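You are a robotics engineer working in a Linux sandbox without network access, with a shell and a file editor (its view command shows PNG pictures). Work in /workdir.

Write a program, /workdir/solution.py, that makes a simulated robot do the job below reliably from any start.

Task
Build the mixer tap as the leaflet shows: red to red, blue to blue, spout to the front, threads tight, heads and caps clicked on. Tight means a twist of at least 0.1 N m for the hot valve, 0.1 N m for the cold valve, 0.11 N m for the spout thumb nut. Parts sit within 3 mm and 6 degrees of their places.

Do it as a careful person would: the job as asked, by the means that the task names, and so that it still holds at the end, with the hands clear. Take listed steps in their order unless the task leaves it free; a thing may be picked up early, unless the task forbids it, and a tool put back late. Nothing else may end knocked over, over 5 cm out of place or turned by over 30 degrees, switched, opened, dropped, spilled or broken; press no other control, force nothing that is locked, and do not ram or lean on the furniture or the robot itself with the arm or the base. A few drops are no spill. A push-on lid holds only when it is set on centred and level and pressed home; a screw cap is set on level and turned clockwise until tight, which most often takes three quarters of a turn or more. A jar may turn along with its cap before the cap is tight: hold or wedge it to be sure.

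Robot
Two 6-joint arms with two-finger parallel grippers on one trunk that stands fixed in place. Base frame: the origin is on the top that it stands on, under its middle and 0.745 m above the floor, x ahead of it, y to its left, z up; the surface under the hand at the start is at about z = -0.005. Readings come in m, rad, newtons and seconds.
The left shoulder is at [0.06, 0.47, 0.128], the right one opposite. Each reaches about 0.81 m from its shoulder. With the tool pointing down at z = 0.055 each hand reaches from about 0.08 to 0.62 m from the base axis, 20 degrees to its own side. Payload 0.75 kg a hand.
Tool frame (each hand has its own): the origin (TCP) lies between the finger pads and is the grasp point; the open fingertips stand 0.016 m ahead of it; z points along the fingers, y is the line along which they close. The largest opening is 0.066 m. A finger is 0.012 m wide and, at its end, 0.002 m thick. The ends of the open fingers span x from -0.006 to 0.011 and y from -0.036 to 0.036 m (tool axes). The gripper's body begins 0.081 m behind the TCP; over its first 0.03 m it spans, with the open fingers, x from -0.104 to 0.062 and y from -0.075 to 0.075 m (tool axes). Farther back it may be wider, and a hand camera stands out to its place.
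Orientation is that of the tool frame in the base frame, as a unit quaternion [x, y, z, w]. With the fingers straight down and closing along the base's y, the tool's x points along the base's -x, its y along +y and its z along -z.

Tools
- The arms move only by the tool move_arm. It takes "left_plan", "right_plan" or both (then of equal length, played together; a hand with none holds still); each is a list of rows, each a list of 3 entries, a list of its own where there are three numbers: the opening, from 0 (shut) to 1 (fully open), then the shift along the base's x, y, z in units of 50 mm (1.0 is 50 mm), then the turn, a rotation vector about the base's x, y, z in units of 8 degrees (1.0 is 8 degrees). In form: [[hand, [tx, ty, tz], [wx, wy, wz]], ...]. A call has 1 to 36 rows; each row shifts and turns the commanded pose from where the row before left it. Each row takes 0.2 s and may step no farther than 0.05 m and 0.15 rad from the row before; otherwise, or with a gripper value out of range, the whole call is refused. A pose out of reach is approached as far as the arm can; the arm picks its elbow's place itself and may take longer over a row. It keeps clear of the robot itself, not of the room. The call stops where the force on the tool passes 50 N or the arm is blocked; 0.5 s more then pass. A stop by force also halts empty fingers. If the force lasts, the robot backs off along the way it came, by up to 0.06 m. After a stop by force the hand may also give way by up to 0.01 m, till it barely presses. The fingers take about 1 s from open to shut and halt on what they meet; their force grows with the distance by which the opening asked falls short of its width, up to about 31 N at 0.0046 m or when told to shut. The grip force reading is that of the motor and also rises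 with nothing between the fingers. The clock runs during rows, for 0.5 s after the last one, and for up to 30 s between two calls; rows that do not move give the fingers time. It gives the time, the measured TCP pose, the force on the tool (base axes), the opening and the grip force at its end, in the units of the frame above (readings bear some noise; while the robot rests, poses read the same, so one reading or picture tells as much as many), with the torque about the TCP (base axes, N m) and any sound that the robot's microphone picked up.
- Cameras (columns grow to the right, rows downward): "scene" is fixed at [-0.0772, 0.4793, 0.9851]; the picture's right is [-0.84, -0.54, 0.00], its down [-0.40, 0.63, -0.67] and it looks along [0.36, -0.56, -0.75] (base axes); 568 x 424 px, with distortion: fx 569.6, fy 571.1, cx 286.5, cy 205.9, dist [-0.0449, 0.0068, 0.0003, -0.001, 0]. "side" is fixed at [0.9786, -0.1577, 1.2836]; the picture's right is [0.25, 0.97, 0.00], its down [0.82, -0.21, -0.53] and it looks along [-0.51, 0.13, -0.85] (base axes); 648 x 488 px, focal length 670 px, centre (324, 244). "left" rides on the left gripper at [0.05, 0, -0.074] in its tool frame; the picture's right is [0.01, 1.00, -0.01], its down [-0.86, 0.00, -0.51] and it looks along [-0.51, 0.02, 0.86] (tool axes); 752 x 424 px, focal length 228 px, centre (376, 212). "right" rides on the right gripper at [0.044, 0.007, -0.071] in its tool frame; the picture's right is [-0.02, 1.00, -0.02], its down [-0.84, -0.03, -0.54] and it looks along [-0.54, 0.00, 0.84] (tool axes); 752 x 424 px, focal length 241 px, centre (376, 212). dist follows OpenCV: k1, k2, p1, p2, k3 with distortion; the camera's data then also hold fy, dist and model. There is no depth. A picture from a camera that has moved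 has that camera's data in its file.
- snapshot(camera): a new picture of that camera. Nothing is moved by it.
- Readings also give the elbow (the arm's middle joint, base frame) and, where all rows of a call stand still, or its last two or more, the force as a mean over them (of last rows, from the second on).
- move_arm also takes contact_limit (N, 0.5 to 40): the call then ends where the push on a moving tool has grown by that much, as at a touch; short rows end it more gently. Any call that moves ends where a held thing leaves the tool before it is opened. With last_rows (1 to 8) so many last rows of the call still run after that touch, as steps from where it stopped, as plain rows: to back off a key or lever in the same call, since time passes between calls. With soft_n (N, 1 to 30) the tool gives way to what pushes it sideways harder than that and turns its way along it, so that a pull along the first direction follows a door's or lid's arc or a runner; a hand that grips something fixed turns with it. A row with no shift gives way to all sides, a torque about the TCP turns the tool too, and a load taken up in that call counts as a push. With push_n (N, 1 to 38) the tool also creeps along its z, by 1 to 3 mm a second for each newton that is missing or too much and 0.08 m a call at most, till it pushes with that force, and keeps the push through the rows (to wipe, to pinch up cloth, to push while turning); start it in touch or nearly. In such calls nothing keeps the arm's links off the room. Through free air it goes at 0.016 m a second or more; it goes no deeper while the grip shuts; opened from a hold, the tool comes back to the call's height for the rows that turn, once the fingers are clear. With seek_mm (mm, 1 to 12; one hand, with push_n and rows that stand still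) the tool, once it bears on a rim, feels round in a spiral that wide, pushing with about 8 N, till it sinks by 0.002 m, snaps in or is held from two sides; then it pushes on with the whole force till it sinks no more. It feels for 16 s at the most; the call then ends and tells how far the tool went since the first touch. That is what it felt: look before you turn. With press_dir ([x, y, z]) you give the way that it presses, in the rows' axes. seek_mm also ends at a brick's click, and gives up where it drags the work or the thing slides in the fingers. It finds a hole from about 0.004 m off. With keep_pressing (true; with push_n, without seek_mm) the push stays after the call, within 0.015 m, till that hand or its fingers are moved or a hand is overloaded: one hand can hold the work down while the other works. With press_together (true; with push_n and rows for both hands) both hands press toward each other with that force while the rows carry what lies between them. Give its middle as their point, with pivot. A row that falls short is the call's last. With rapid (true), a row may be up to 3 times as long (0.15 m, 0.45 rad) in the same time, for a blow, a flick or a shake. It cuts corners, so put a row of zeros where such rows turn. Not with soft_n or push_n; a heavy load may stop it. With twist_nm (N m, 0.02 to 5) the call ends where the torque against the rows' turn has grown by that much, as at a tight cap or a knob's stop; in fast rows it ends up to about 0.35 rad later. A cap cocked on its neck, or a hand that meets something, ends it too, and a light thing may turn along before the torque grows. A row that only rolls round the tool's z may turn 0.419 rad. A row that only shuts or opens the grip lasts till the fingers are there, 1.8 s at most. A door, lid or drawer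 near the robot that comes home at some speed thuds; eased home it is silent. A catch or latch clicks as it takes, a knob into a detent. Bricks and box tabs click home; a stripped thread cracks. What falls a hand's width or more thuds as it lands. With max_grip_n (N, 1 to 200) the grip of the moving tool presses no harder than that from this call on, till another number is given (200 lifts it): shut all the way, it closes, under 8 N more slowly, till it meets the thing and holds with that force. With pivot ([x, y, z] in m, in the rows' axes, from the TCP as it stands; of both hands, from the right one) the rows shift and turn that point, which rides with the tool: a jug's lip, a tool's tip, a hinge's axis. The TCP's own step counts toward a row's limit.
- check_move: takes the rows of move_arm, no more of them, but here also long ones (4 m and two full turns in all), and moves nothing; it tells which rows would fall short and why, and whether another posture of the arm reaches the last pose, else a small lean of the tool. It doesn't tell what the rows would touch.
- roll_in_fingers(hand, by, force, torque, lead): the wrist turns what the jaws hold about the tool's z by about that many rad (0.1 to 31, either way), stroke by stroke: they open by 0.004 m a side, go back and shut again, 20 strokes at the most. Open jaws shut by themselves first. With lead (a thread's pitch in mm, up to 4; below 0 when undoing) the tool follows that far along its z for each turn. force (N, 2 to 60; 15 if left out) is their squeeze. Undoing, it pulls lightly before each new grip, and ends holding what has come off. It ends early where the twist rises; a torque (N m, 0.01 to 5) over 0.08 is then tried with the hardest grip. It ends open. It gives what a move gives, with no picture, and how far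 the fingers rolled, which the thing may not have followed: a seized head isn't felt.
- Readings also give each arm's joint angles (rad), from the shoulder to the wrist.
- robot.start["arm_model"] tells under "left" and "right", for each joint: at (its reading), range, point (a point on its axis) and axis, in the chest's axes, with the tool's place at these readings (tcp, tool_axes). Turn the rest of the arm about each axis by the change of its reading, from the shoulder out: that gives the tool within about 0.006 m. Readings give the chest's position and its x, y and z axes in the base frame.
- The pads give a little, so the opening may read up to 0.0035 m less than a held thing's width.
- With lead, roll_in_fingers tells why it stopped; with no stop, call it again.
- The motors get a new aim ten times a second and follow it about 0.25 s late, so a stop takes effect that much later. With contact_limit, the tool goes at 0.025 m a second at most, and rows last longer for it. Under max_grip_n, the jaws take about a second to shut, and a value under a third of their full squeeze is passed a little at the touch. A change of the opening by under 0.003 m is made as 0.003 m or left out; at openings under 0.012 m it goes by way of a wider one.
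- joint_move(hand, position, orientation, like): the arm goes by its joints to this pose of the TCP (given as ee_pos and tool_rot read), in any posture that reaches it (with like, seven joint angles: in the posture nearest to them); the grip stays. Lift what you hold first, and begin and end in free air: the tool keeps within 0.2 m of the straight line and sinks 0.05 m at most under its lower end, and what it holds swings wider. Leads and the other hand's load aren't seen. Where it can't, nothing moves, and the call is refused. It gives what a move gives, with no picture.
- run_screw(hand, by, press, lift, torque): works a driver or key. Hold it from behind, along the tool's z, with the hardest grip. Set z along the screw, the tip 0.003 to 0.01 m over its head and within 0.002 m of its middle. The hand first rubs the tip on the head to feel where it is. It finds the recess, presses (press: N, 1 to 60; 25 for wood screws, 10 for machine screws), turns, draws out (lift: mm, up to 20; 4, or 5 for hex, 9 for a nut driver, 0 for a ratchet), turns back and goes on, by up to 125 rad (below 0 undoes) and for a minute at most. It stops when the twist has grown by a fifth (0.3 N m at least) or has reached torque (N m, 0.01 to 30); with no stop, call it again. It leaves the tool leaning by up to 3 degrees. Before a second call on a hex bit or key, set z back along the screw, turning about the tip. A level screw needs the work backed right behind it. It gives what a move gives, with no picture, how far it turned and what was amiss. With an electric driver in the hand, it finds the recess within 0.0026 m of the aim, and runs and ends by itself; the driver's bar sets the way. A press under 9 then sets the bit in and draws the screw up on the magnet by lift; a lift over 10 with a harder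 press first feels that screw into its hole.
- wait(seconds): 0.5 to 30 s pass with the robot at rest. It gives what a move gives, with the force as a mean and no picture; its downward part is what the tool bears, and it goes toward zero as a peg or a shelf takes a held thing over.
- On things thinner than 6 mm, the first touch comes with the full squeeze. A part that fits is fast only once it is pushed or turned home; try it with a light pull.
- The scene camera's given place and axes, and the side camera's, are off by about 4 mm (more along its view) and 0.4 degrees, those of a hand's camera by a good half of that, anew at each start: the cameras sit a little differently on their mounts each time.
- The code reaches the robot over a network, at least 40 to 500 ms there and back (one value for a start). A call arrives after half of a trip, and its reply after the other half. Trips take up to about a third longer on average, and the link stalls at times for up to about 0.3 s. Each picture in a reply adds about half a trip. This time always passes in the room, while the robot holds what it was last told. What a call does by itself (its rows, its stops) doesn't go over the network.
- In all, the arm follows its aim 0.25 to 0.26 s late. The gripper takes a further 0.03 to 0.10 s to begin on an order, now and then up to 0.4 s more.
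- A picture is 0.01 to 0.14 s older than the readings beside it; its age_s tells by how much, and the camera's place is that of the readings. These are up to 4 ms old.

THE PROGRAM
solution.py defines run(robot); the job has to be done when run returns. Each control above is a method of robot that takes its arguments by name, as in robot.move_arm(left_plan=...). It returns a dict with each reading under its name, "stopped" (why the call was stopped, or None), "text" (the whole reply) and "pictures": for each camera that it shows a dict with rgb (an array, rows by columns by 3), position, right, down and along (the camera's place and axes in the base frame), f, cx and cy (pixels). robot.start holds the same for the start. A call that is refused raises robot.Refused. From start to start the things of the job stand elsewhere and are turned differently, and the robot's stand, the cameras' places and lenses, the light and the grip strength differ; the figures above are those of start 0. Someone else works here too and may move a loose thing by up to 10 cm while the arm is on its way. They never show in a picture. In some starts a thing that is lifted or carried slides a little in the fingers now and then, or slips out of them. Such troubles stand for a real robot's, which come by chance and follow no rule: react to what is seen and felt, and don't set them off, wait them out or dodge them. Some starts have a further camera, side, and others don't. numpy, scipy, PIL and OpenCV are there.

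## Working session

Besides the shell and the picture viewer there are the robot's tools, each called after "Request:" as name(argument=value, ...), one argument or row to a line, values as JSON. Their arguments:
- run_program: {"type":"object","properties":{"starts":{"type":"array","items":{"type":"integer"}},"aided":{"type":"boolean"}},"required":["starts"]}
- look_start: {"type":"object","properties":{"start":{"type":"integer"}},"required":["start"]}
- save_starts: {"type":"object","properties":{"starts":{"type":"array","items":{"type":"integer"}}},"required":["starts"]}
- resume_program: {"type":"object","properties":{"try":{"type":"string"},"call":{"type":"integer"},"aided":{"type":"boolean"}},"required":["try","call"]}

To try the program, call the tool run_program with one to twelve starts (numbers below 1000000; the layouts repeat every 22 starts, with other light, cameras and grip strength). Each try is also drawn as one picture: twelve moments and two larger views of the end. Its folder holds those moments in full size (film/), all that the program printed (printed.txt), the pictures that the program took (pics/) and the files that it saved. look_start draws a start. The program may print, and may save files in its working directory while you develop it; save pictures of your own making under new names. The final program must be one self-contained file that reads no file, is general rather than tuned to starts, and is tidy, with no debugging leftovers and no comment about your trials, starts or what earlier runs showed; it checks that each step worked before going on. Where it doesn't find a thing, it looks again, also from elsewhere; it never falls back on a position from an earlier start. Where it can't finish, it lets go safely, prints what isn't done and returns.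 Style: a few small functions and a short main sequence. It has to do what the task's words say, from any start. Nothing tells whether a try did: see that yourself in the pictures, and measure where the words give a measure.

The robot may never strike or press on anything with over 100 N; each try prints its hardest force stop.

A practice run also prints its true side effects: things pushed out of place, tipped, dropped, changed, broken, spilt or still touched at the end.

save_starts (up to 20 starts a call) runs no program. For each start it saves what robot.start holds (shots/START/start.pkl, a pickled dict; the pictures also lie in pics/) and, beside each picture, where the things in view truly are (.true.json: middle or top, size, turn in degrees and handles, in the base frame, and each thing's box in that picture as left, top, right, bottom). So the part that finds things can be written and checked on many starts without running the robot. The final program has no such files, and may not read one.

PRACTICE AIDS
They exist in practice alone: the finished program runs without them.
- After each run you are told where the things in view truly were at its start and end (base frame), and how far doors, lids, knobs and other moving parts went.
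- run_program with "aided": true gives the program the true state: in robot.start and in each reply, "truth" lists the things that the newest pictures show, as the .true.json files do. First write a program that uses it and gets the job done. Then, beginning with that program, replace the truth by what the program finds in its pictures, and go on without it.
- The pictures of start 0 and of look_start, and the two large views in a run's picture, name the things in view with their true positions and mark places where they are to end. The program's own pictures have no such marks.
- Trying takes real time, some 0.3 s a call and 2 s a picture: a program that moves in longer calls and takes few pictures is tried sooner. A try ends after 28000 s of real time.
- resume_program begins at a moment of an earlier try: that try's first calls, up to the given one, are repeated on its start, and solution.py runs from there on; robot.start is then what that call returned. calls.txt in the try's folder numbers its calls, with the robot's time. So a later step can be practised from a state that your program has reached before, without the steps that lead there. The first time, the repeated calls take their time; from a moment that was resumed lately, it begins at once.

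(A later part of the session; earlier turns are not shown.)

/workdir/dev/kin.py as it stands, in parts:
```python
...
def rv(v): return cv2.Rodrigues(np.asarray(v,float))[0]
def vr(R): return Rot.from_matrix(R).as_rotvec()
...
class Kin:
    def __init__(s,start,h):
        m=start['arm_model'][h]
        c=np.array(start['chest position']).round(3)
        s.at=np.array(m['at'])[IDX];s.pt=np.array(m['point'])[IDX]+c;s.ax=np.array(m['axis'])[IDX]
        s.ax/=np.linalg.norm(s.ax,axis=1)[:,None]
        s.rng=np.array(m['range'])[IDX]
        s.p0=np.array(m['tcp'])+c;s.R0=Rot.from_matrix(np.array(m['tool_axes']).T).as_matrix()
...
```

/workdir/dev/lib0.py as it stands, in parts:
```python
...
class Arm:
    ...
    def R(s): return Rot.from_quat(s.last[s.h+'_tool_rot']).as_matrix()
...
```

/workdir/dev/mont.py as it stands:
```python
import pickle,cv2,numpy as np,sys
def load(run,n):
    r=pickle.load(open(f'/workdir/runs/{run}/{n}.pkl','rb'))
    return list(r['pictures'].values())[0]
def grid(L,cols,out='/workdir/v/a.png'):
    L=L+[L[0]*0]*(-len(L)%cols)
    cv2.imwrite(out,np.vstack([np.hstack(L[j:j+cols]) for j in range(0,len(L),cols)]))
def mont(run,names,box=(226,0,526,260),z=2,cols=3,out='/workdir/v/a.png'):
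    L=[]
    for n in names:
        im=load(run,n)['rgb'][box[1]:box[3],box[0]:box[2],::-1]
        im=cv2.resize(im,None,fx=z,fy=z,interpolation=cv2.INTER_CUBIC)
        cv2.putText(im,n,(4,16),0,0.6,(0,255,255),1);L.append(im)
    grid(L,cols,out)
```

View /workdir/v/a.png

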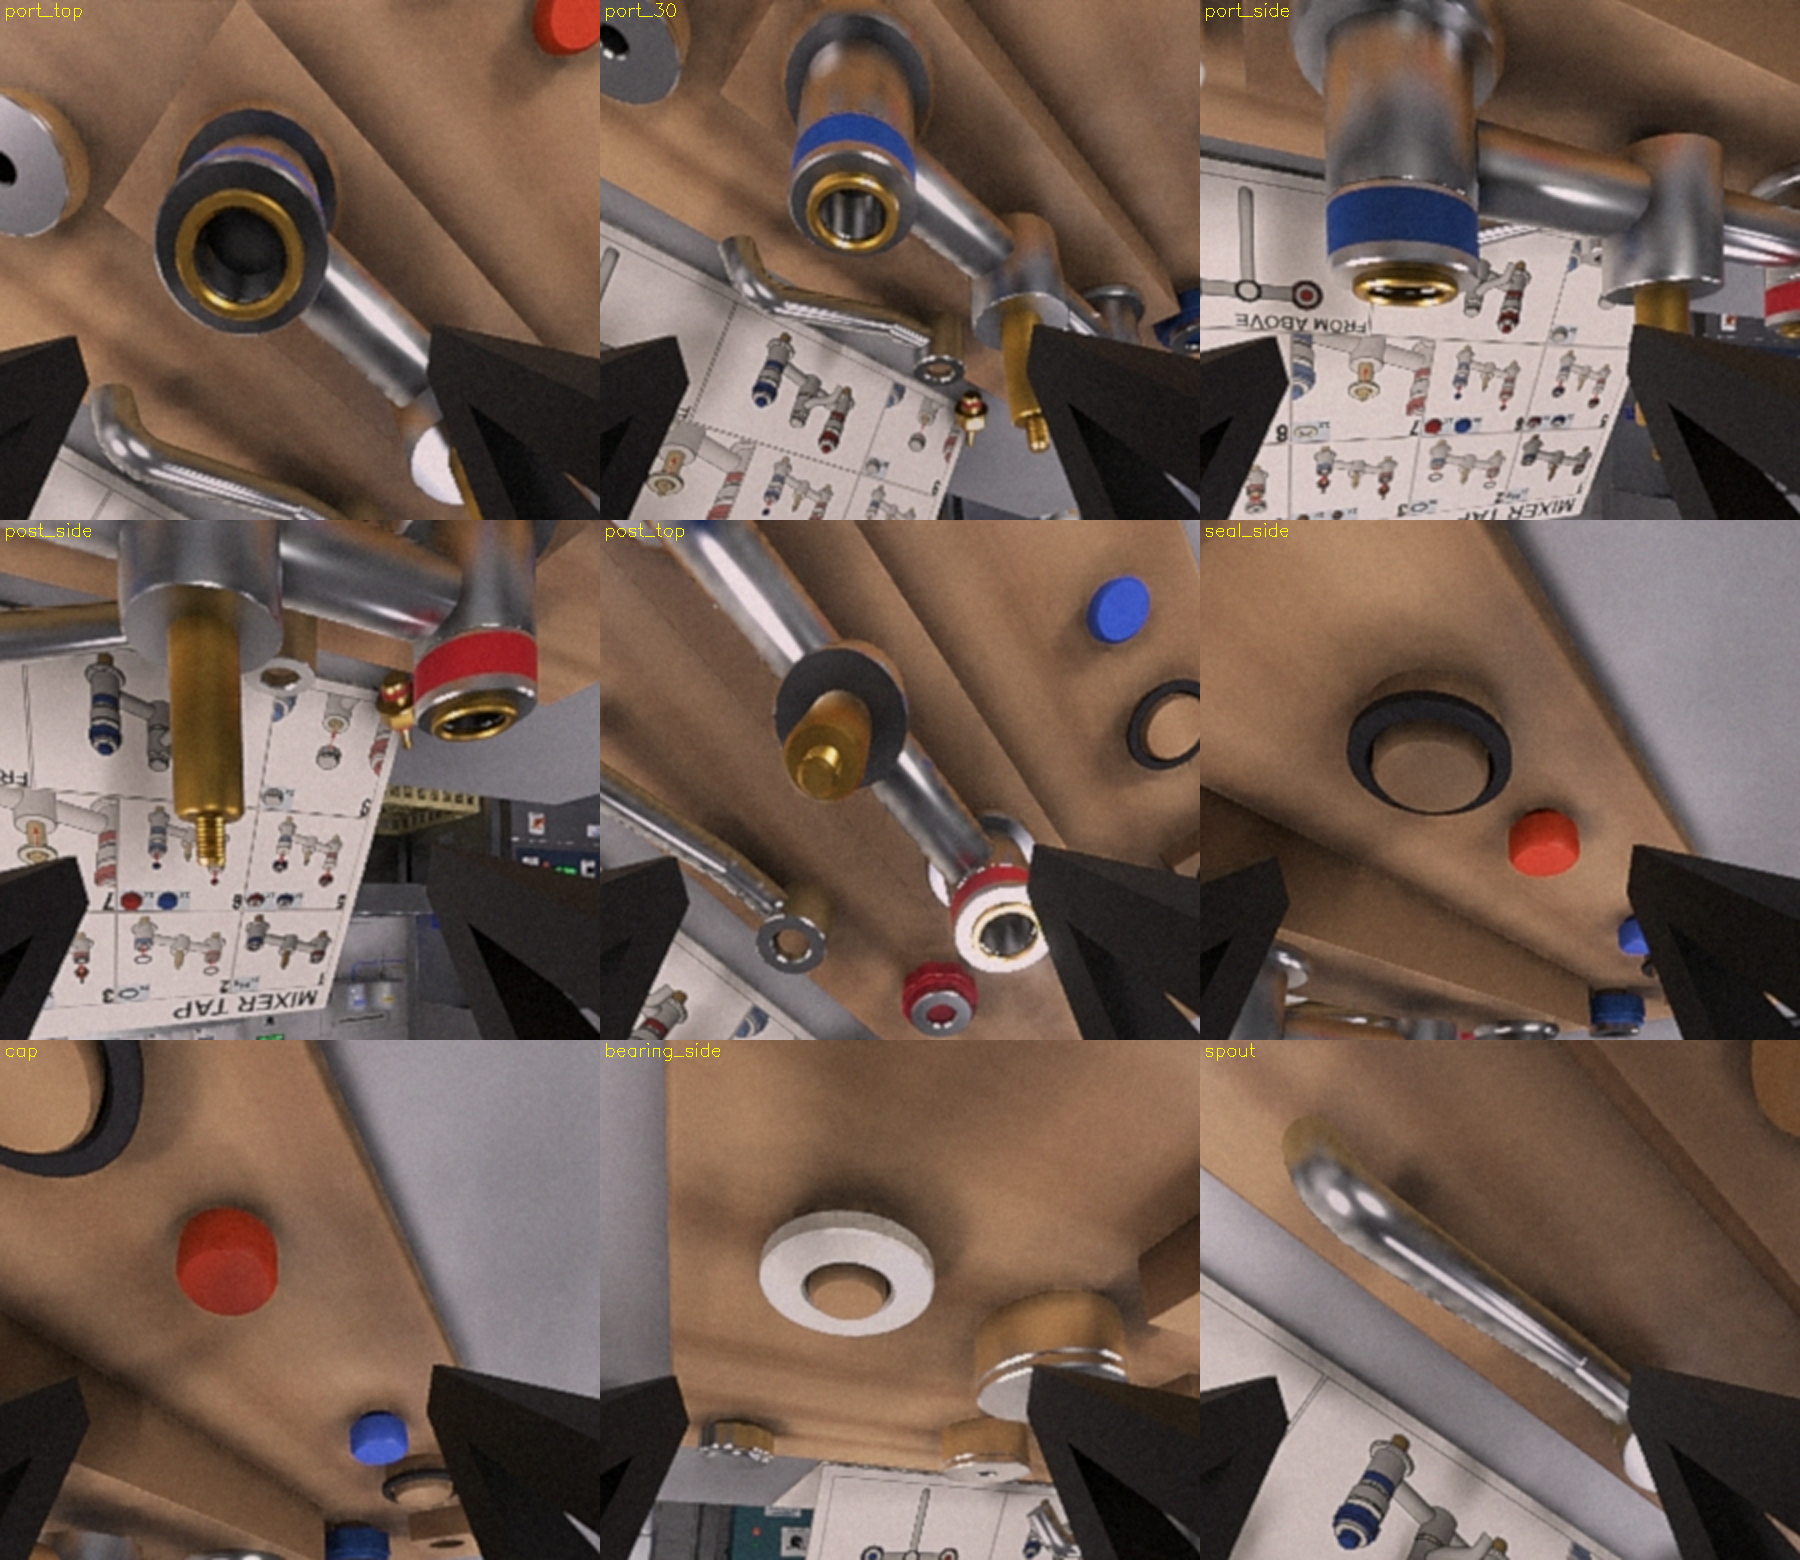

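View /workdir/v/b.png

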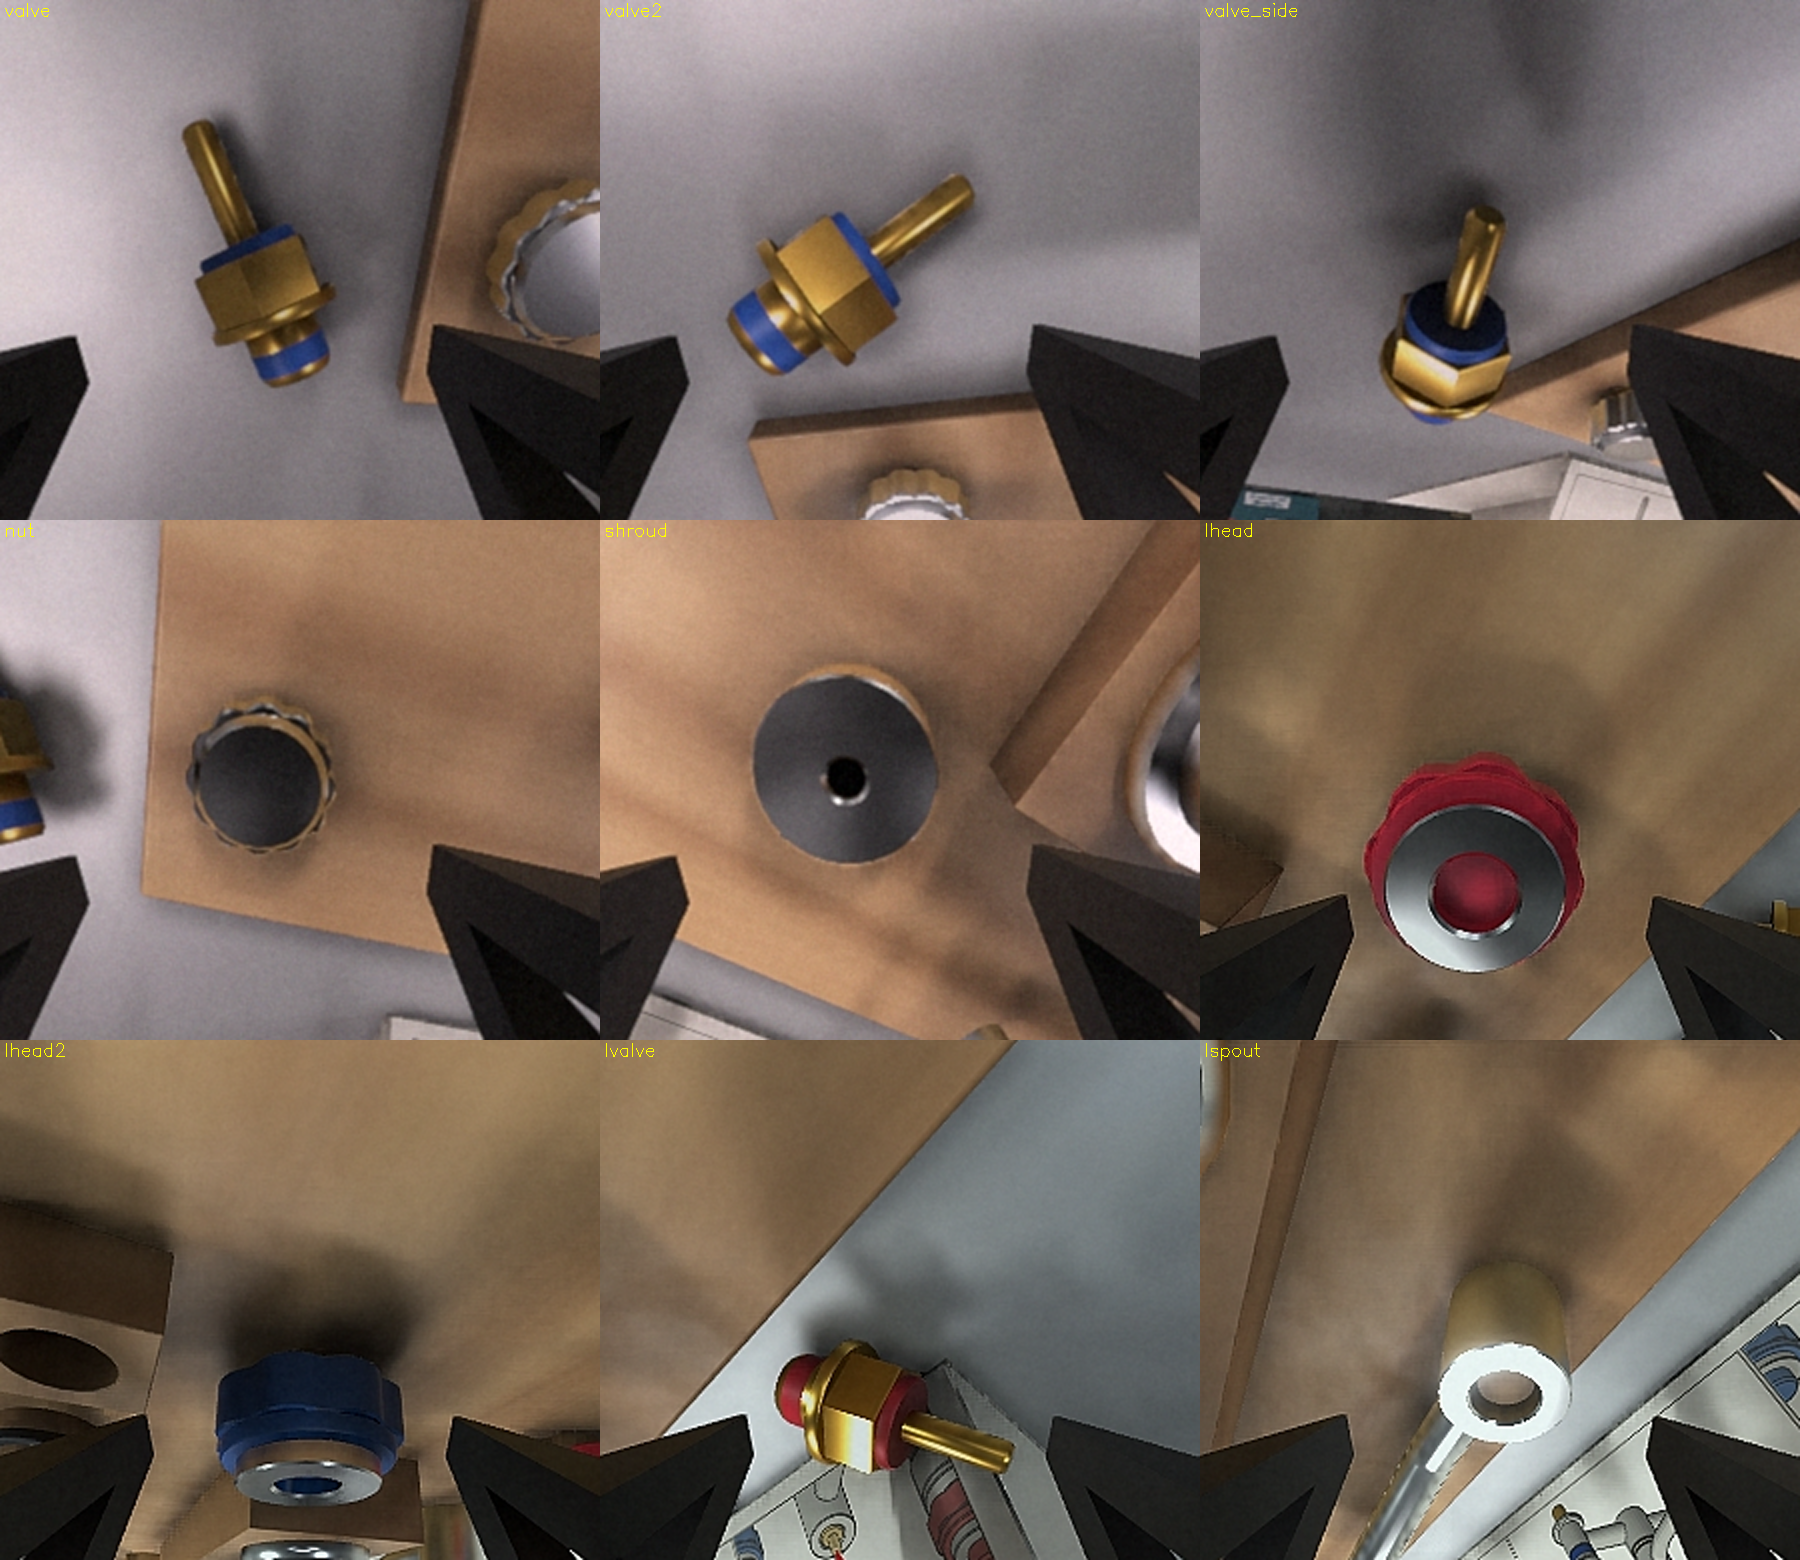

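```bash
cd /workdir/dev; cat > meas.py <<'E'
import numpy as np,cv2,pickle
from kin import *
from mont import *
from scipy.ndimage import map_coordinates
from scipy.optimize import least_squares
np.set_printoptions(precision=2,suppress=True,linewidth=200)
class Cam:
    def __init__(s,pic):
        s.rgb=pic['rgb'];s.f=pic['f'];s.c=np.array([pic['cx'],pic['cy']])-0.5
        s.R=Rot.from_matrix(np.array([pic['right'],pic['down'],pic['along']]).T).as_matrix();s.p=np.array(pic['position'])*1e3
        s.R0,s.p0=s.R.copy(),s.p.copy()
        im=np.log(cv2.GaussianBlur(s.rgb.astype(np.float32),(0,0),0.8)+60)
        m=im.mean(2,keepdims=True);s.im=m*0.6+(im-m)*2
        dark=(cv2.GaussianBlur(s.rgb,(0,0),1).max(2)<62).astype(np.uint8);dark[:150]=0
        s.mask=cv2.dilate(cv2.morphologyEx(dark,cv2.MORPH_OPEN,np.ones((9,9))),np.ones((9,9)))
    def proj(s,P,d=np.zeros(6)):
        X=(P-s.p-d[:3])@(rv(d[3:]*1e-2)@s.R)
        return X[...,:2]/np.maximum(X[...,2:],1)*s.f+s.c
    def move(s,d): s.p=s.p+d[:3];s.R=rv(d[3:]*1e-2)@s.R
def sample(feats,eye):
    P=[];T=[];I=[]
    for i,f in enumerate(feats):
        if f[0]=='c':
            a=np.linspace(0,2*np.pi,48,endpoint=False);u=np.c_[np.cos(a),np.sin(a),0*a]
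            p=np.array(f[1:4])+f[4]*u;t=np.c_[-u[:,1],u[:,0],0*a]
        elif f[0]=='l':
            a,b=np.array(f[1],float),np.array(f[2],float);p=a+np.linspace(0.02,0.98,f[3])[:,None]*(b-a);t=np.tile((b-a)/np.linalg.norm(b-a),(len(p),1))
        else:
            _,x,y,z0,z1,r=f;d=eye[:2]-[x,y];h=np.arccos(min(1,r/np.linalg.norm(d)));a=np.arctan2(d[1],d[0])+np.repeat([-h,h],8)
            p=np.c_[x+r*np.cos(a),y+r*np.sin(a),np.tile(np.linspace(z0+1,z1-1,8),2)];t=np.tile([0,0,1.],(16,1))
        P.append(p);T.append(t);I.append(np.full(len(p),i))
    return np.vstack(P),np.vstack(T),np.concatenate(I)
def visible(P,eye,cyls,boxes=()):
    D=eye-P;ok=np.ones(len(P),bool)
    for x,y,z0,z1,r in cyls:
        t0=(z0+.3-P[:,2])/D[:,2];t1=(z1-.3-P[:,2])/D[:,2];lo=np.clip(np.minimum(t0,t1),0,1);hi=np.clip(np.maximum(t0,t1),0,1)
        o=P[:,:2]-[x,y];t=np.clip(-(o*D[:,:2]).sum(1)/(D[:,:2]**2).sum(1),lo,hi)
        ok&=~((hi>lo)&(np.linalg.norm(o+t[:,None]*D[:,:2],axis=1)<r-.4))
    for a,b in boxes:
        t0=(np.array(a)+.3-P)/D;t1=(np.array(b)-.3-P)/D
        ok&=~(np.minimum(np.maximum(t0,t1).min(1),1)>np.maximum(np.minimum(t0,t1).max(1),0))
    return ok
def profile(c,uv,n,w):
    k=np.arange(-w-.5,w+.6,.5);xy=(uv[:,None]+k[None,:,None]*n[:,None]).astype(np.float32)
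    v=cv2.remap(c.im,xy[...,0],xy[...,1],cv2.INTER_CUBIC,borderMode=cv2.BORDER_REPLICATE)
    return k[1:-1],np.linalg.norm(v[:,2:]-v[:,:-2],axis=2)
def match(c,P,T,w):
    uv=c.proj(P);t=c.proj(P+T*.1)-uv;t/=np.linalg.norm(t,axis=1)[:,None]+1e-9;n=np.c_[t[:,1],-t[:,0]]
    H,W=c.mask.shape
    ok=(uv[:,0]>3)&(uv[:,0]<W-4)&(uv[:,1]>3)&(uv[:,1]<H-4)
    ok[ok]&=c.mask[uv[ok,1].astype(int),uv[ok,0].astype(int)]==0
    k,g=profile(c,np.clip(uv,-50,1000),n,w)
    pk=np.zeros_like(g);pk[:,1:-1]=g[:,1:-1]*((g[:,1:-1]>=g[:,2:])&(g[:,1:-1]>g[:,:-2]))
    j=np.clip((np.sqrt(pk)*np.exp(-(k/w)**2)).argmax(1),1,len(k)-2);i=np.arange(len(j))
    a,b,d=g[i,j-1],g[i,j],g[i,j+1];off=k[j]+.25*np.clip((a-d)/(a-2*b+d-1e-9),-1,1)
    return uv+off[:,None]*n,n,ok*np.clip((pk[i,j]-.015)/.05,0,1)
def draw(c,P,z=2,box=None,w=None):
    im=cv2.resize(c.rgb[:,:,::-1],None,fx=z,fy=z,interpolation=cv2.INTER_CUBIC)
    for i,(u,v) in enumerate((c.proj(P)+.5)*z-.5):
        if abs(u)<9000 and abs(v)<9000: cv2.circle(im,(int(u*8),int(v*8)),7,(0,255,0) if w is None or w[i]>.3 else (255,0,255),-1,cv2.LINE_AA,3)
    if box: im=im[box[1]*z:box[3]*z,box[0]*z:box[2]*z]
    return im
E
cat > m1.py <<'E'
from meas import *
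D=dict(py=90,pz=88,pr=20,cr=14,ci=10.3,cz=92,b0=72,b1=84,fr=27,fz=38,hr=18,hz=92,sr=8.5,sz=134,tr=3,tz=146,plx=30,ply=125,plz=34,
 sx=-100,sy=-100,sx2=-100,sy2=100,so=19,si=15,bx=-50,by=-262,bo=19,bi=9.5,kx=-88,ky=180,kw=19,kz=20,kr=10,
 c1x=-103,c1y=-51,c2x=-101,c2y=45,capr=10.5,s1x=52,s1y=-156,s2x=-37,s2y=-194,shr=20,h1x=72,h1y=159,h2x=-34,h2y=169,hdr=18,hdi=8.5,ux=100,uy=65,uz=40,ur=18,ui=9.5)
def model(D):
    g=type('o',(),D);F=[];C=[];B=[]
    def rect(x0,y0,x1,y1,z,n):
        q=[(x0,y0,z),(x1,y0,z),(x1,y1,z),(x0,y1,z)]
        for i in range(4): F.append(('l',q[i],q[(i+1)%4],n[i%2]))
    rect(-135,-300,135,300,0,(50,110));rect(-g.plx,-g.ply,g.plx,g.ply,g.plz,(15,50));B.append(((-g.plx,-g.ply,0),(g.plx,g.ply,g.plz)))
    B.append(((-10,-90,50),(10,90,72)));B.append(((92,-85,30),(108,50,60)))
    for y in (-g.py,g.py):
        F+=[('c',0,y,g.cz,g.cr),('c',0,y,g.b0,g.pr),('c',0,y,g.b1,g.pr),('s',0,y,g.b0,g.b1,g.pr)]
        C+=[(0,y,34,g.pz,g.pr),(0,y,g.pz,g.cz,g.cr),(0,y,34,g.fz,g.fr)]
        k=np.sign(y)*g.ky
        rect(g.kx-g.kw,k-g.kw,g.kx+g.kw,k+g.kw,g.kz,(8,8));F.append(('c',g.kx,k,g.kz,g.kr));B.append(((g.kx-g.kw,k-g.kw,0),(g.kx+g.kw,k+g.kw,g.kz)))
    F+=[('c',0,0,g.hz,g.hr),('s',0,0,g.hz,g.sz,g.sr),('c',0,0,g.sz,g.sr),('c',0,0,g.tz,g.tr)]
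    C+=[(0,0,45,g.hz,g.hr),(0,0,g.hz,g.sz,g.sr),(0,0,g.sz,g.tz,g.tr)]
    for x,y in ((g.sx,g.sy),(g.sx2,g.sy2)): F+=[('c',x,y,12,g.so),('c',x,y,8,g.so)];C+=[(x,y,8,12,g.so)]
    F+=[('c',g.bx,g.by,13,g.bo),('c',g.bx,g.by,13,g.bi)]
    for x,y in ((g.c1x,g.c1y),(g.c2x,g.c2y)): F+=[('c',x,y,15,g.capr)];C+=[(x,y,5,15,11)]
    for x,y in ((g.s1x,g.s1y),(g.s2x,g.s2y)): F+=[('c',x,y,22,g.shr)];C+=[(x,y,0,22,g.shr)]
    for x,y in ((g.h1x,g.h1y),(g.h2x,g.h2y)): F+=[('c',x,y,32,g.hdr),('c',x,y,32,g.hdi)];C+=[(x,y,0,22,24),(x,y,0,32,g.hdr)]
    F+=[('c',g.ux,g.uy,g.uz,g.ur),('c',g.ux,g.uy,g.uz,g.ui)];C+=[(g.ux,g.uy,0,g.uz,g.ur)]
    return F,C,B
S=1.023;BR=rv([0,0,np.radians(6)]);BP=np.array([315,-71,7.2])
def cam(run,n):
    c=Cam(load(run,n));c.p=BR.T@(c.p-BP)/S;c.R=BR.T@c.R;c.name=n;return c
def pts(c,D):
    F,C,B=model(D);P,T,I=sample(F,c.p);v=visible(P,c.p,C,B);return P,T,v
if __name__=='__main__':
    L=[]
    for n in 'port_hi port_30 post_side lport_hi seal lhead2'.split():
        c=cam('005_start0',n);P,T,v=pts(c,D);L.append(draw(c,P[v],2,(150,0,600,280)))
    grid(L,2)
E
python3 m1.py
```

```text
(no output)
```

View /workdir/v/a.png

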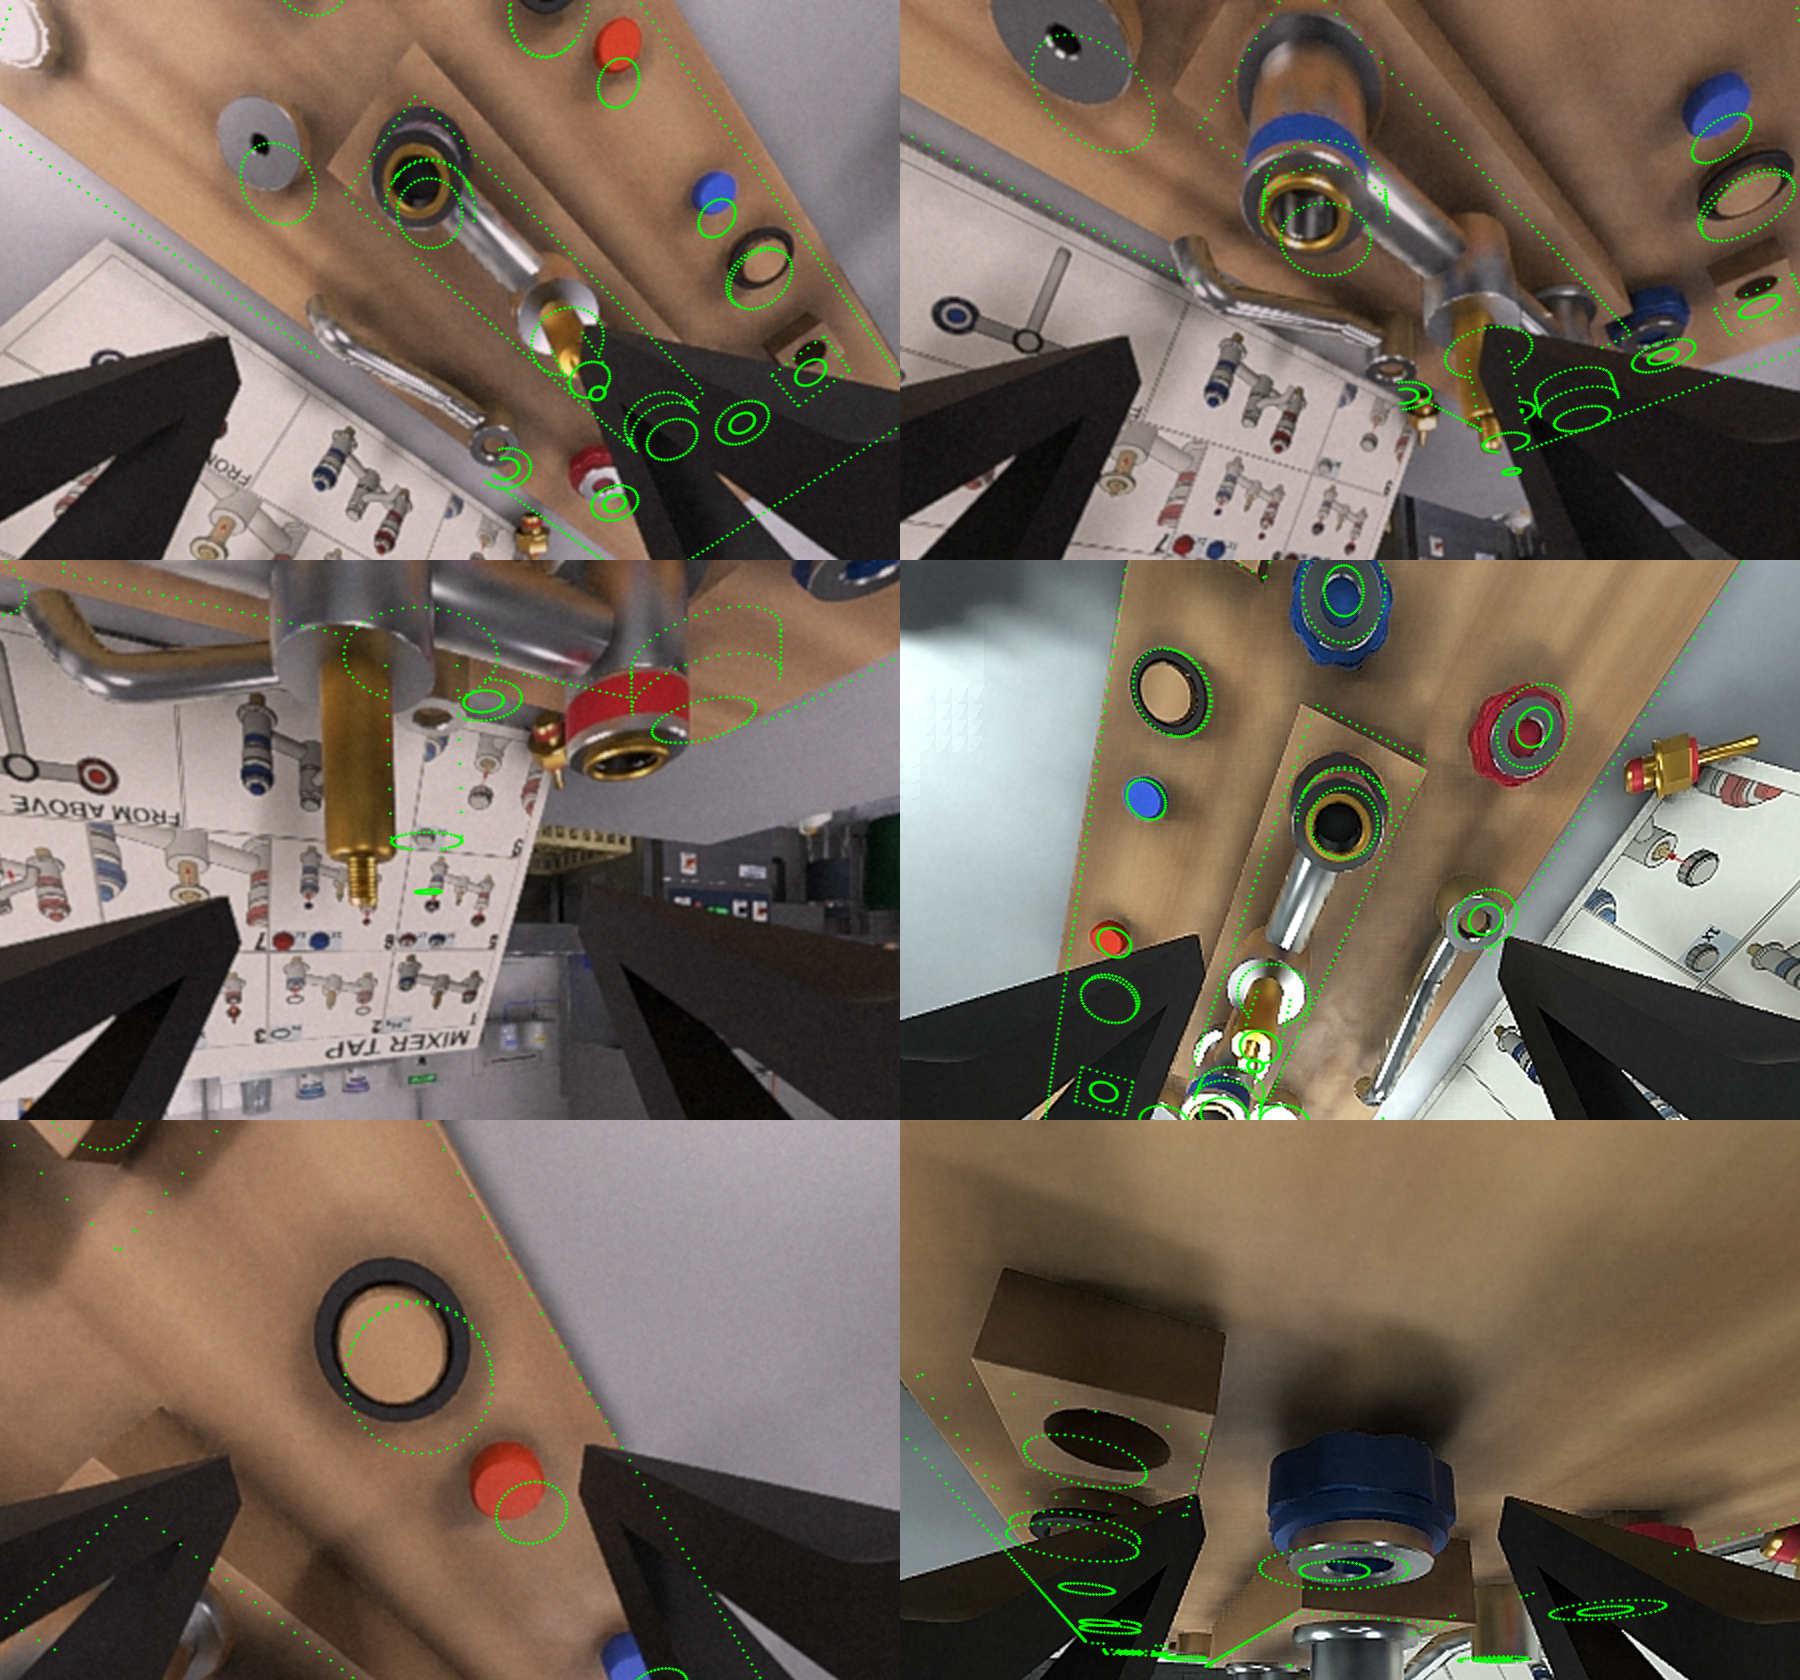

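```bash
cd /workdir/dev; cat > m2.py <<'E'
from m1 import *
D.update(plx=35,ply=125,ux=100,uy=64,uz=36,ur=17,sz=135)
def coarse(c,P,T,rad=40):
    gx=cv2.Sobel(c.im,-1,1,0)/8;gy=cv2.Sobel(c.im,-1,0,1)/8
    G=[cv2.GaussianBlur(cv2.dilate(np.minimum(np.linalg.norm(gx*np.cos(a)+gy*np.sin(a),axis=2)-.7*np.linalg.norm(gy*np.cos(a)-gx*np.sin(a),axis=2),.05).clip(0)*(1-c.mask),np.ones((3,3))),(0,0),1.5) for a in np.arange(8)*np.pi/8]
    G=np.pad(G,((0,0),(rad,rad),(rad,rad)))
    best=(0,)
    for roll in (-4,-2,0,2,4):
        d=np.r_[0,0,0,c.R[:,2]*roll*1.745]
        uv=c.proj(P,d);t=c.proj(P+T*.1,d)-uv;b=np.round(np.arctan2(-t[:,0],t[:,1])/np.pi*8).astype(int)%8
        sc=np.zeros((2*rad+1,)*2)
        for (u,v),k in zip(uv.round().astype(int),b):
            if 120<=u<630 and 0<=v<330: sc+=G[k,v:v+2*rad+1,u:u+2*rad+1]
        if sc.max()>best[0]: best=(sc.max(),d,np.array(np.unravel_index(sc.argmax(),sc.shape))[::-1]-rad)
    du,dv=best[2]/c.f*100*.85
    c.move(best[1]);c.move(np.r_[0,0,0,c.R@[dv,-du,0]])
def refine(c,D,ws):
    for w in ws:
        P,T,v=pts(c,D);P,T=P[v],T[v];q,n,k=match(c,P,T,w)
        f=lambda d:np.r_[k*((c.proj(P,d)-q)*n).sum(1),(c.p+d[:3]-c.p1)/5]
        c.move(least_squares(f,np.zeros(6),loss='soft_l1',f_scale=w/4).x)
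if __name__=='__main__':
  N='port_hi port_30 post_side lport_hi port_top port_mid port_side post_top lport_top seal_side spout seal'.split()
  C=[cam('005_start0',n) for n in N]
  for c in C:
    c.p1=c.p.copy();c.R1=c.R.copy();P,T,v=pts(c,D);coarse(c,P[v],T[v]);refine(c,D,[12,10,8,6,5,4])
  K=list(D);x0=np.array([D[k] for k in K],float)
  for w in (6,5,4,3,3,2,2):
    M=[]
    for c in C:
        P,T,v=pts(c,D);q,n,k=match(c,P,T,w);M.append((q,n,k*v))
    x=np.array([D[k] for k in K],float)
    J=[];r=[]
    for i,(c,(q,n,k)) in enumerate(zip(C,M)):
        f=lambda x,d:(k*((c.proj(sample(model(dict(zip(K,x)))[0],c.p)[0],d)-q)*n).sum(1))[k>0]
        r0=f(x,np.zeros(6));j=np.zeros((len(r0),len(K)+6*len(C)))
        for a in range(len(K)): j[:,a]=(f(x+np.eye(len(K))[a]*.01,np.zeros(6))-r0)/.01
        for a in range(6): j[:,len(K)+6*i+a]=(f(x,np.eye(6)[a]*.01)-r0)/.01
        J.append(j);r.append(r0)
    J=np.vstack(J);r=np.concatenate(r);d=np.zeros(J.shape[1])
    for it in range(6):
        W=1/(1+((r+J@d)/(w/4))**2);d=-np.linalg.solve(J.T@(W[:,None]*J)+np.eye(J.shape[1])*.3,J.T@(W*r))
    D.update(zip(K,x+d[:len(K)]))
    for i,c in enumerate(C): c.move(d[len(K)+6*i:][:6])
    print(w,np.median(np.abs(r+J@d)))
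  print({k:round(float(v),1) for k,v in D.items()})
  L=[]
  for c in C:
    print(c.name,c.p-c.p1,np.degrees(vr(c.R@c.R1.T)))
    P,T,v=pts(c,D);L.append(draw(c,P[v],2,(226,0,526,240)))
  grid(L[:9],3)
  pickle.dump((D,C),open('m2.pkl','wb'))
E
time python3 m2.py
```

```text
6 0.4800413341704869
5 0.41021127129753754
4 0.36232466840034305
3 0.31709191138350906
3 0.3154212895948572
2 0.2801448406915193
2 0.28341906408968176
{'py': 90.4, 'pz': 88.0, 'pr': 19.4, 'cr': 13.8, 'ci': 10.3, 'cz': 90.6, 'b0': 67.8, 'b1': 79.1, 'fr': 27.0, 'fz': 38.0, 'hr': 19.6, 'hz': 90.0, 'sr': 8.4, 'sz': 134.6, 'tr': 3.3, 'tz': 147.0, 'plx': 35.2, 'ply': 125.5, 'plz': 34.2, 'sx': -100.2, 'sy': -100.6, 'sx2': -100.3, 'sy2': 100.4, 'so': 18.8, 'si': 15.0, 'bx': -50.5, 'by': -263.3, 'bo': 18.6, 'bi': 9.5, 'kx': -90.0, 'ky': 180.3, 'kw': 17.0, 'kz': 18.6, 'kr': 9.8, 'c1x': -102.6, 'c1y': -51.3, 'c2x': -100.3, 'c2y': 44.9, 'capr': 10.0, 's1x': 52.2, 's1y': -157.9, 's2x': -37.2, 's2y': -195.6, 'shr': 21.5, 'h1x': 73.0, 'h1y': 158.6, 'h2x': -33.4, 'h2y': 168.3, 'hdr': 18.1, 'hdi': 8.2, 'ux': 100.5, 'uy': 64.1, 'uz': 39.2, 'ur': 18.3, 'ui': 9.3}
port_hi [-2.32  6.14 -3.65] [ 1.42 -2.37  1.05]
port_30 [-2.44  5.79  1.25] [ 1.02 -2.81  1.14]
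post_side [-6.32 -0.56  1.91] [-0.29  1.37  6.82]
lport_hi [-0.15 -0.03  3.57] [ 0.66 -0.36  1.31]
port_top [-2.3   5.73 -3.57] [ 1.35 -2.34  1.29]
port_mid [-2.43  5.39 -3.78] [ 1.42 -2.39  1.24]
port_side [-11.92   4.68  -0.95] [-0.75  1.12  3.34]
post_top [-2.16  6.99 -3.68] [ 1.7  -1.98  1.14]
lport_top [ 0.47 -1.36  4.11] [ 0.74 -0.5   0.71]
seal_side [-2.97  6.09  2.29] [ 1.63 -2.11  1.48]
spout [ 4.97 -2.15  3.84] [1.28 8.54 1.81]
seal [-3.24  5.87 -4.08] [ 1.89 -2.04  1.48]
real	0m9.866s
user	0m10.789s
sys	0m0.320s
```

View /workdir/v/a.png

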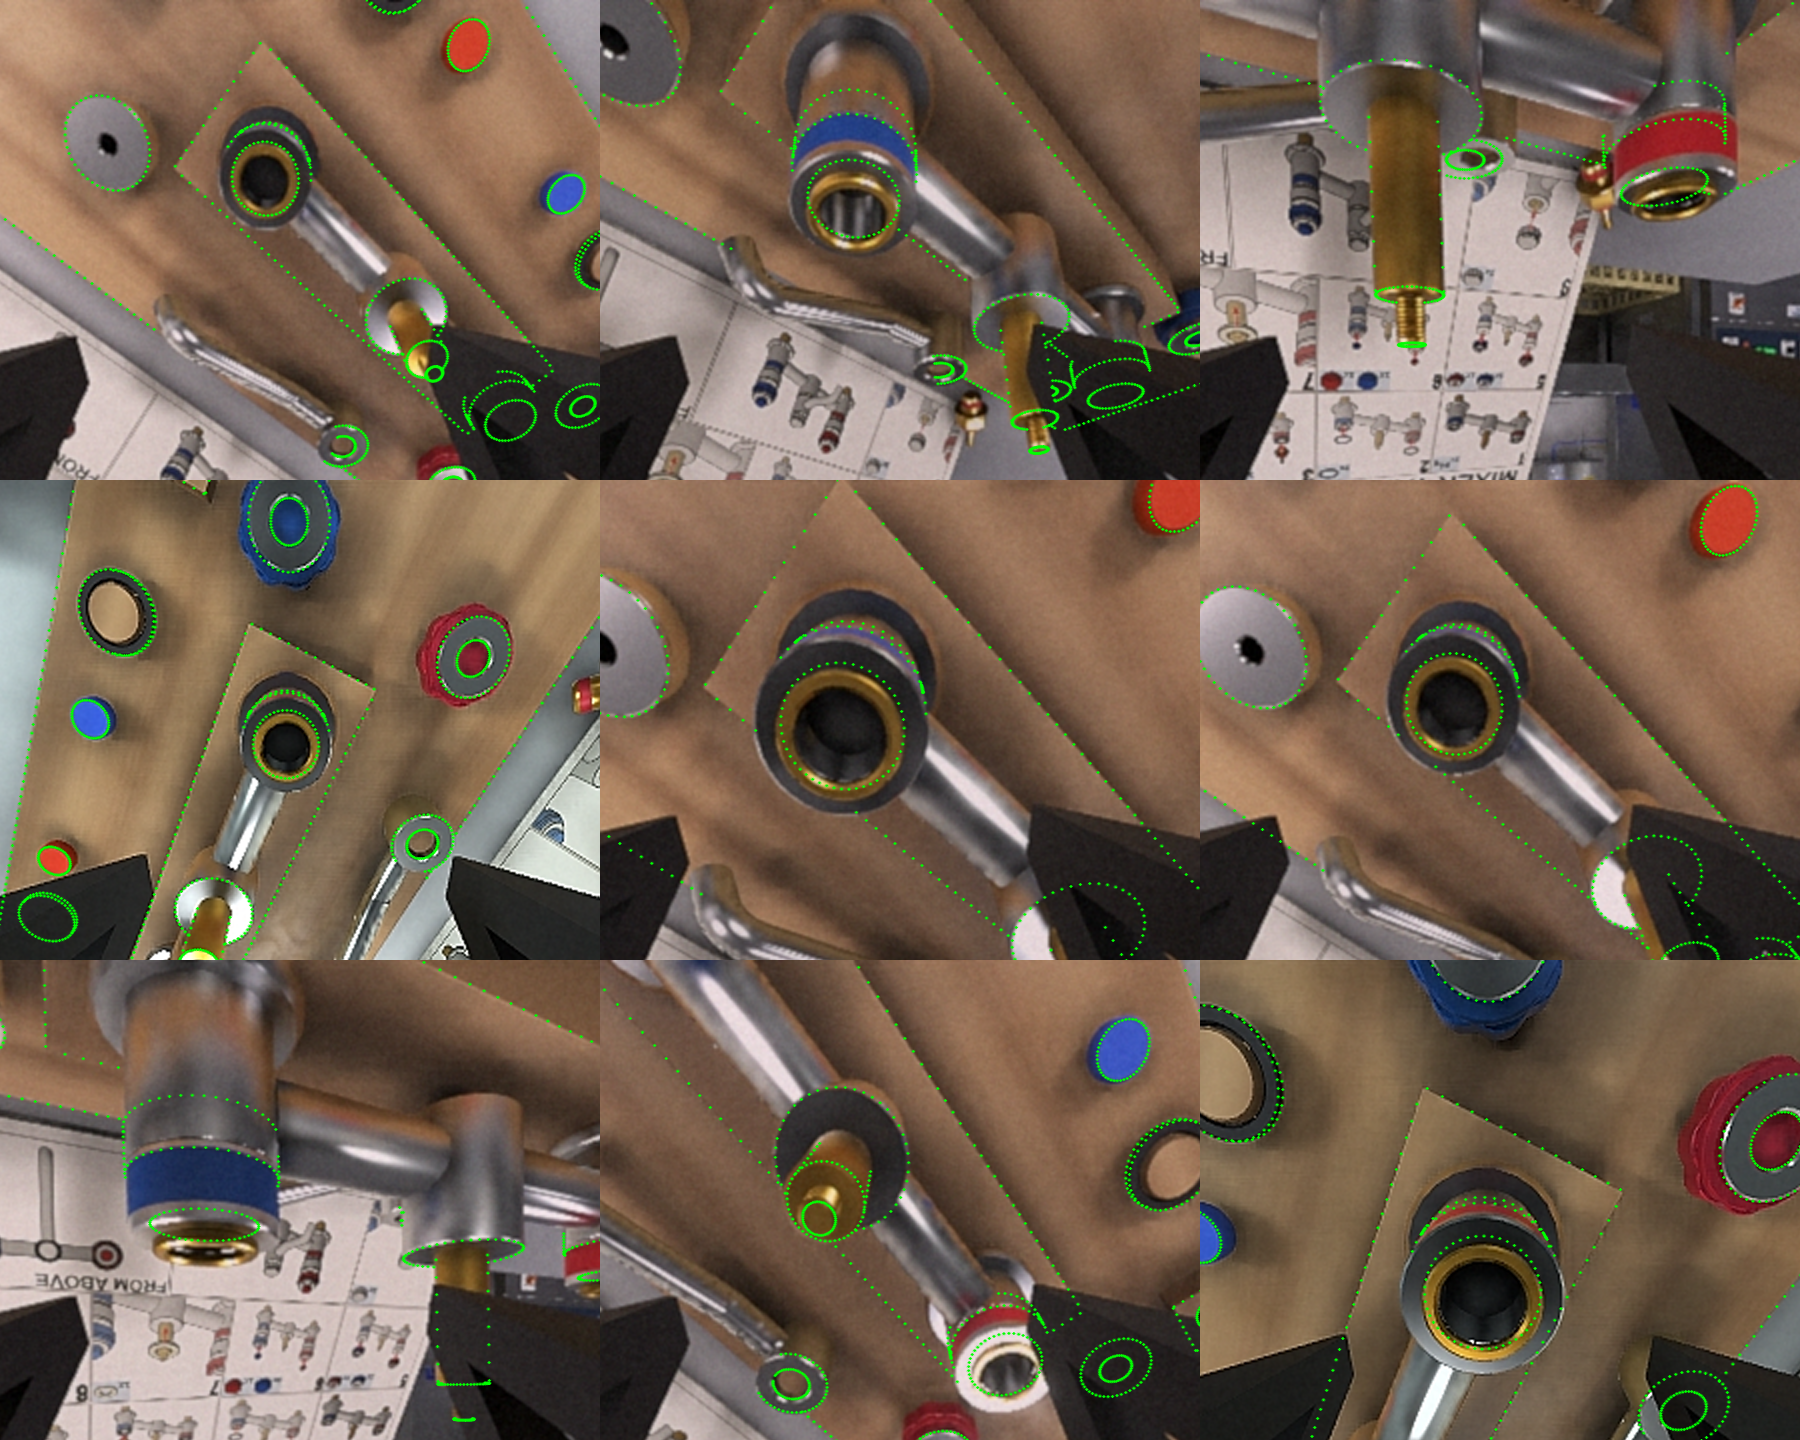

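```bash
cd /workdir/dev; sed -i "s/^D.update(plx=35.*/D.update(plx=35,ply=125,ux=100,uy=64,uz=39,ur=18,sz=134,b0=79,b1=90.5,pz=94,cz=97,cr=13,pr=19.3,hr=19.5,hz=90,kw=17,kz=18,kx=-90,shr=21.3,capr=10,hdi=8.2)/; s/ spout seal'/ seal bearing bearing_side'/" m2.py; sed -i "s/F+=\[('c',0,y,g.cz,g.cr),/F+=[('c',0,y,g.pz,g.pr2),('c',0,y,g.fz,g.fr),('c',0,y,g.cz,g.cr),/; s/D=dict(py=90,/D=dict(pr2=18,py=90,/; s/fr=27,fz=38/fr=25,fz=40/" m1.py; python3 m2.py
```

```text
6 0.38437776199160656
5 0.36491501898991074
4 0.34332471768885686
3 0.3225821552651711
3 0.32135909013076513
2 0.29889247389069484
2 0.29895869182997425
{'pr2': 18.3, 'py': 90.3, 'pz': 94.9, 'pr': 19.2, 'cr': 13.8, 'ci': 10.3, 'cz': 97.4, 'b0': 78.9, 'b1': 90.3, 'fr': 24.8, 'fz': 40.9, 'hr': 19.5, 'hz': 89.9, 'sr': 8.4, 'sz': 134.4, 'tr': 3.0, 'tz': 146.9, 'plx': 35.2, 'ply': 125.4, 'plz': 34.1, 'sx': -100.4, 'sy': -100.5, 'sx2': -100.3, 'sy2': 100.4, 'so': 18.8, 'si': 15.0, 'bx': -50.7, 'by': -262.4, 'bo': 19.2, 'bi': 9.9, 'kx': -90.3, 'ky': 180.4, 'kw': 16.9, 'kz': 18.4, 'kr': 10.3, 'c1x': -102.8, 'c1y': -51.3, 'c2x': -100.3, 'c2y': 45.0, 'capr': 10.0, 's1x': 52.2, 's1y': -157.8, 's2x': -37.7, 's2y': -195.1, 'shr': 21.6, 'h1x': 72.9, 'h1y': 158.7, 'h2x': -33.4, 'h2y': 168.3, 'hdr': 18.1, 'hdi': 8.2, 'ux': 100.5, 'uy': 64.3, 'uz': 39.1, 'ur': 18.3, 'ui': 9.3}
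port_hi [-2.17  6.25 -3.46] [ 1.4  -2.33  1.05]
port_30 [-2.03  5.99  1.18] [ 1.   -2.77  1.2 ]
post_side [-3.46  2.17  0.82] [-0.25  1.31  5.91]
lport_hi [-0.16 -0.06  3.58] [ 0.67 -0.36  1.31]
port_top [-2.19  5.81 -3.52] [ 1.34 -2.31  1.29]
port_mid [-2.25  5.68 -3.6 ] [ 1.36 -2.34  1.22]
port_side [-11.76   4.63  -1.09] [-0.75  1.1   3.37]
post_top [-2.73  7.26 -3.7 ] [ 1.66 -2.08  1.11]
lport_top [ 0.37 -1.33  4.04] [ 0.74 -0.53  0.72]
seal_side [-3.22  6.78  1.83] [ 1.61 -2.21  1.36]
seal [-3.35  6.06 -3.99] [ 1.86 -2.01  1.41]
bearing [-1.31  2.1  -3.3 ] [ 0.54 -2.69  1.51]
bearing_side [1.15 1.22 2.07] [-0.07 -3.    1.03]
```

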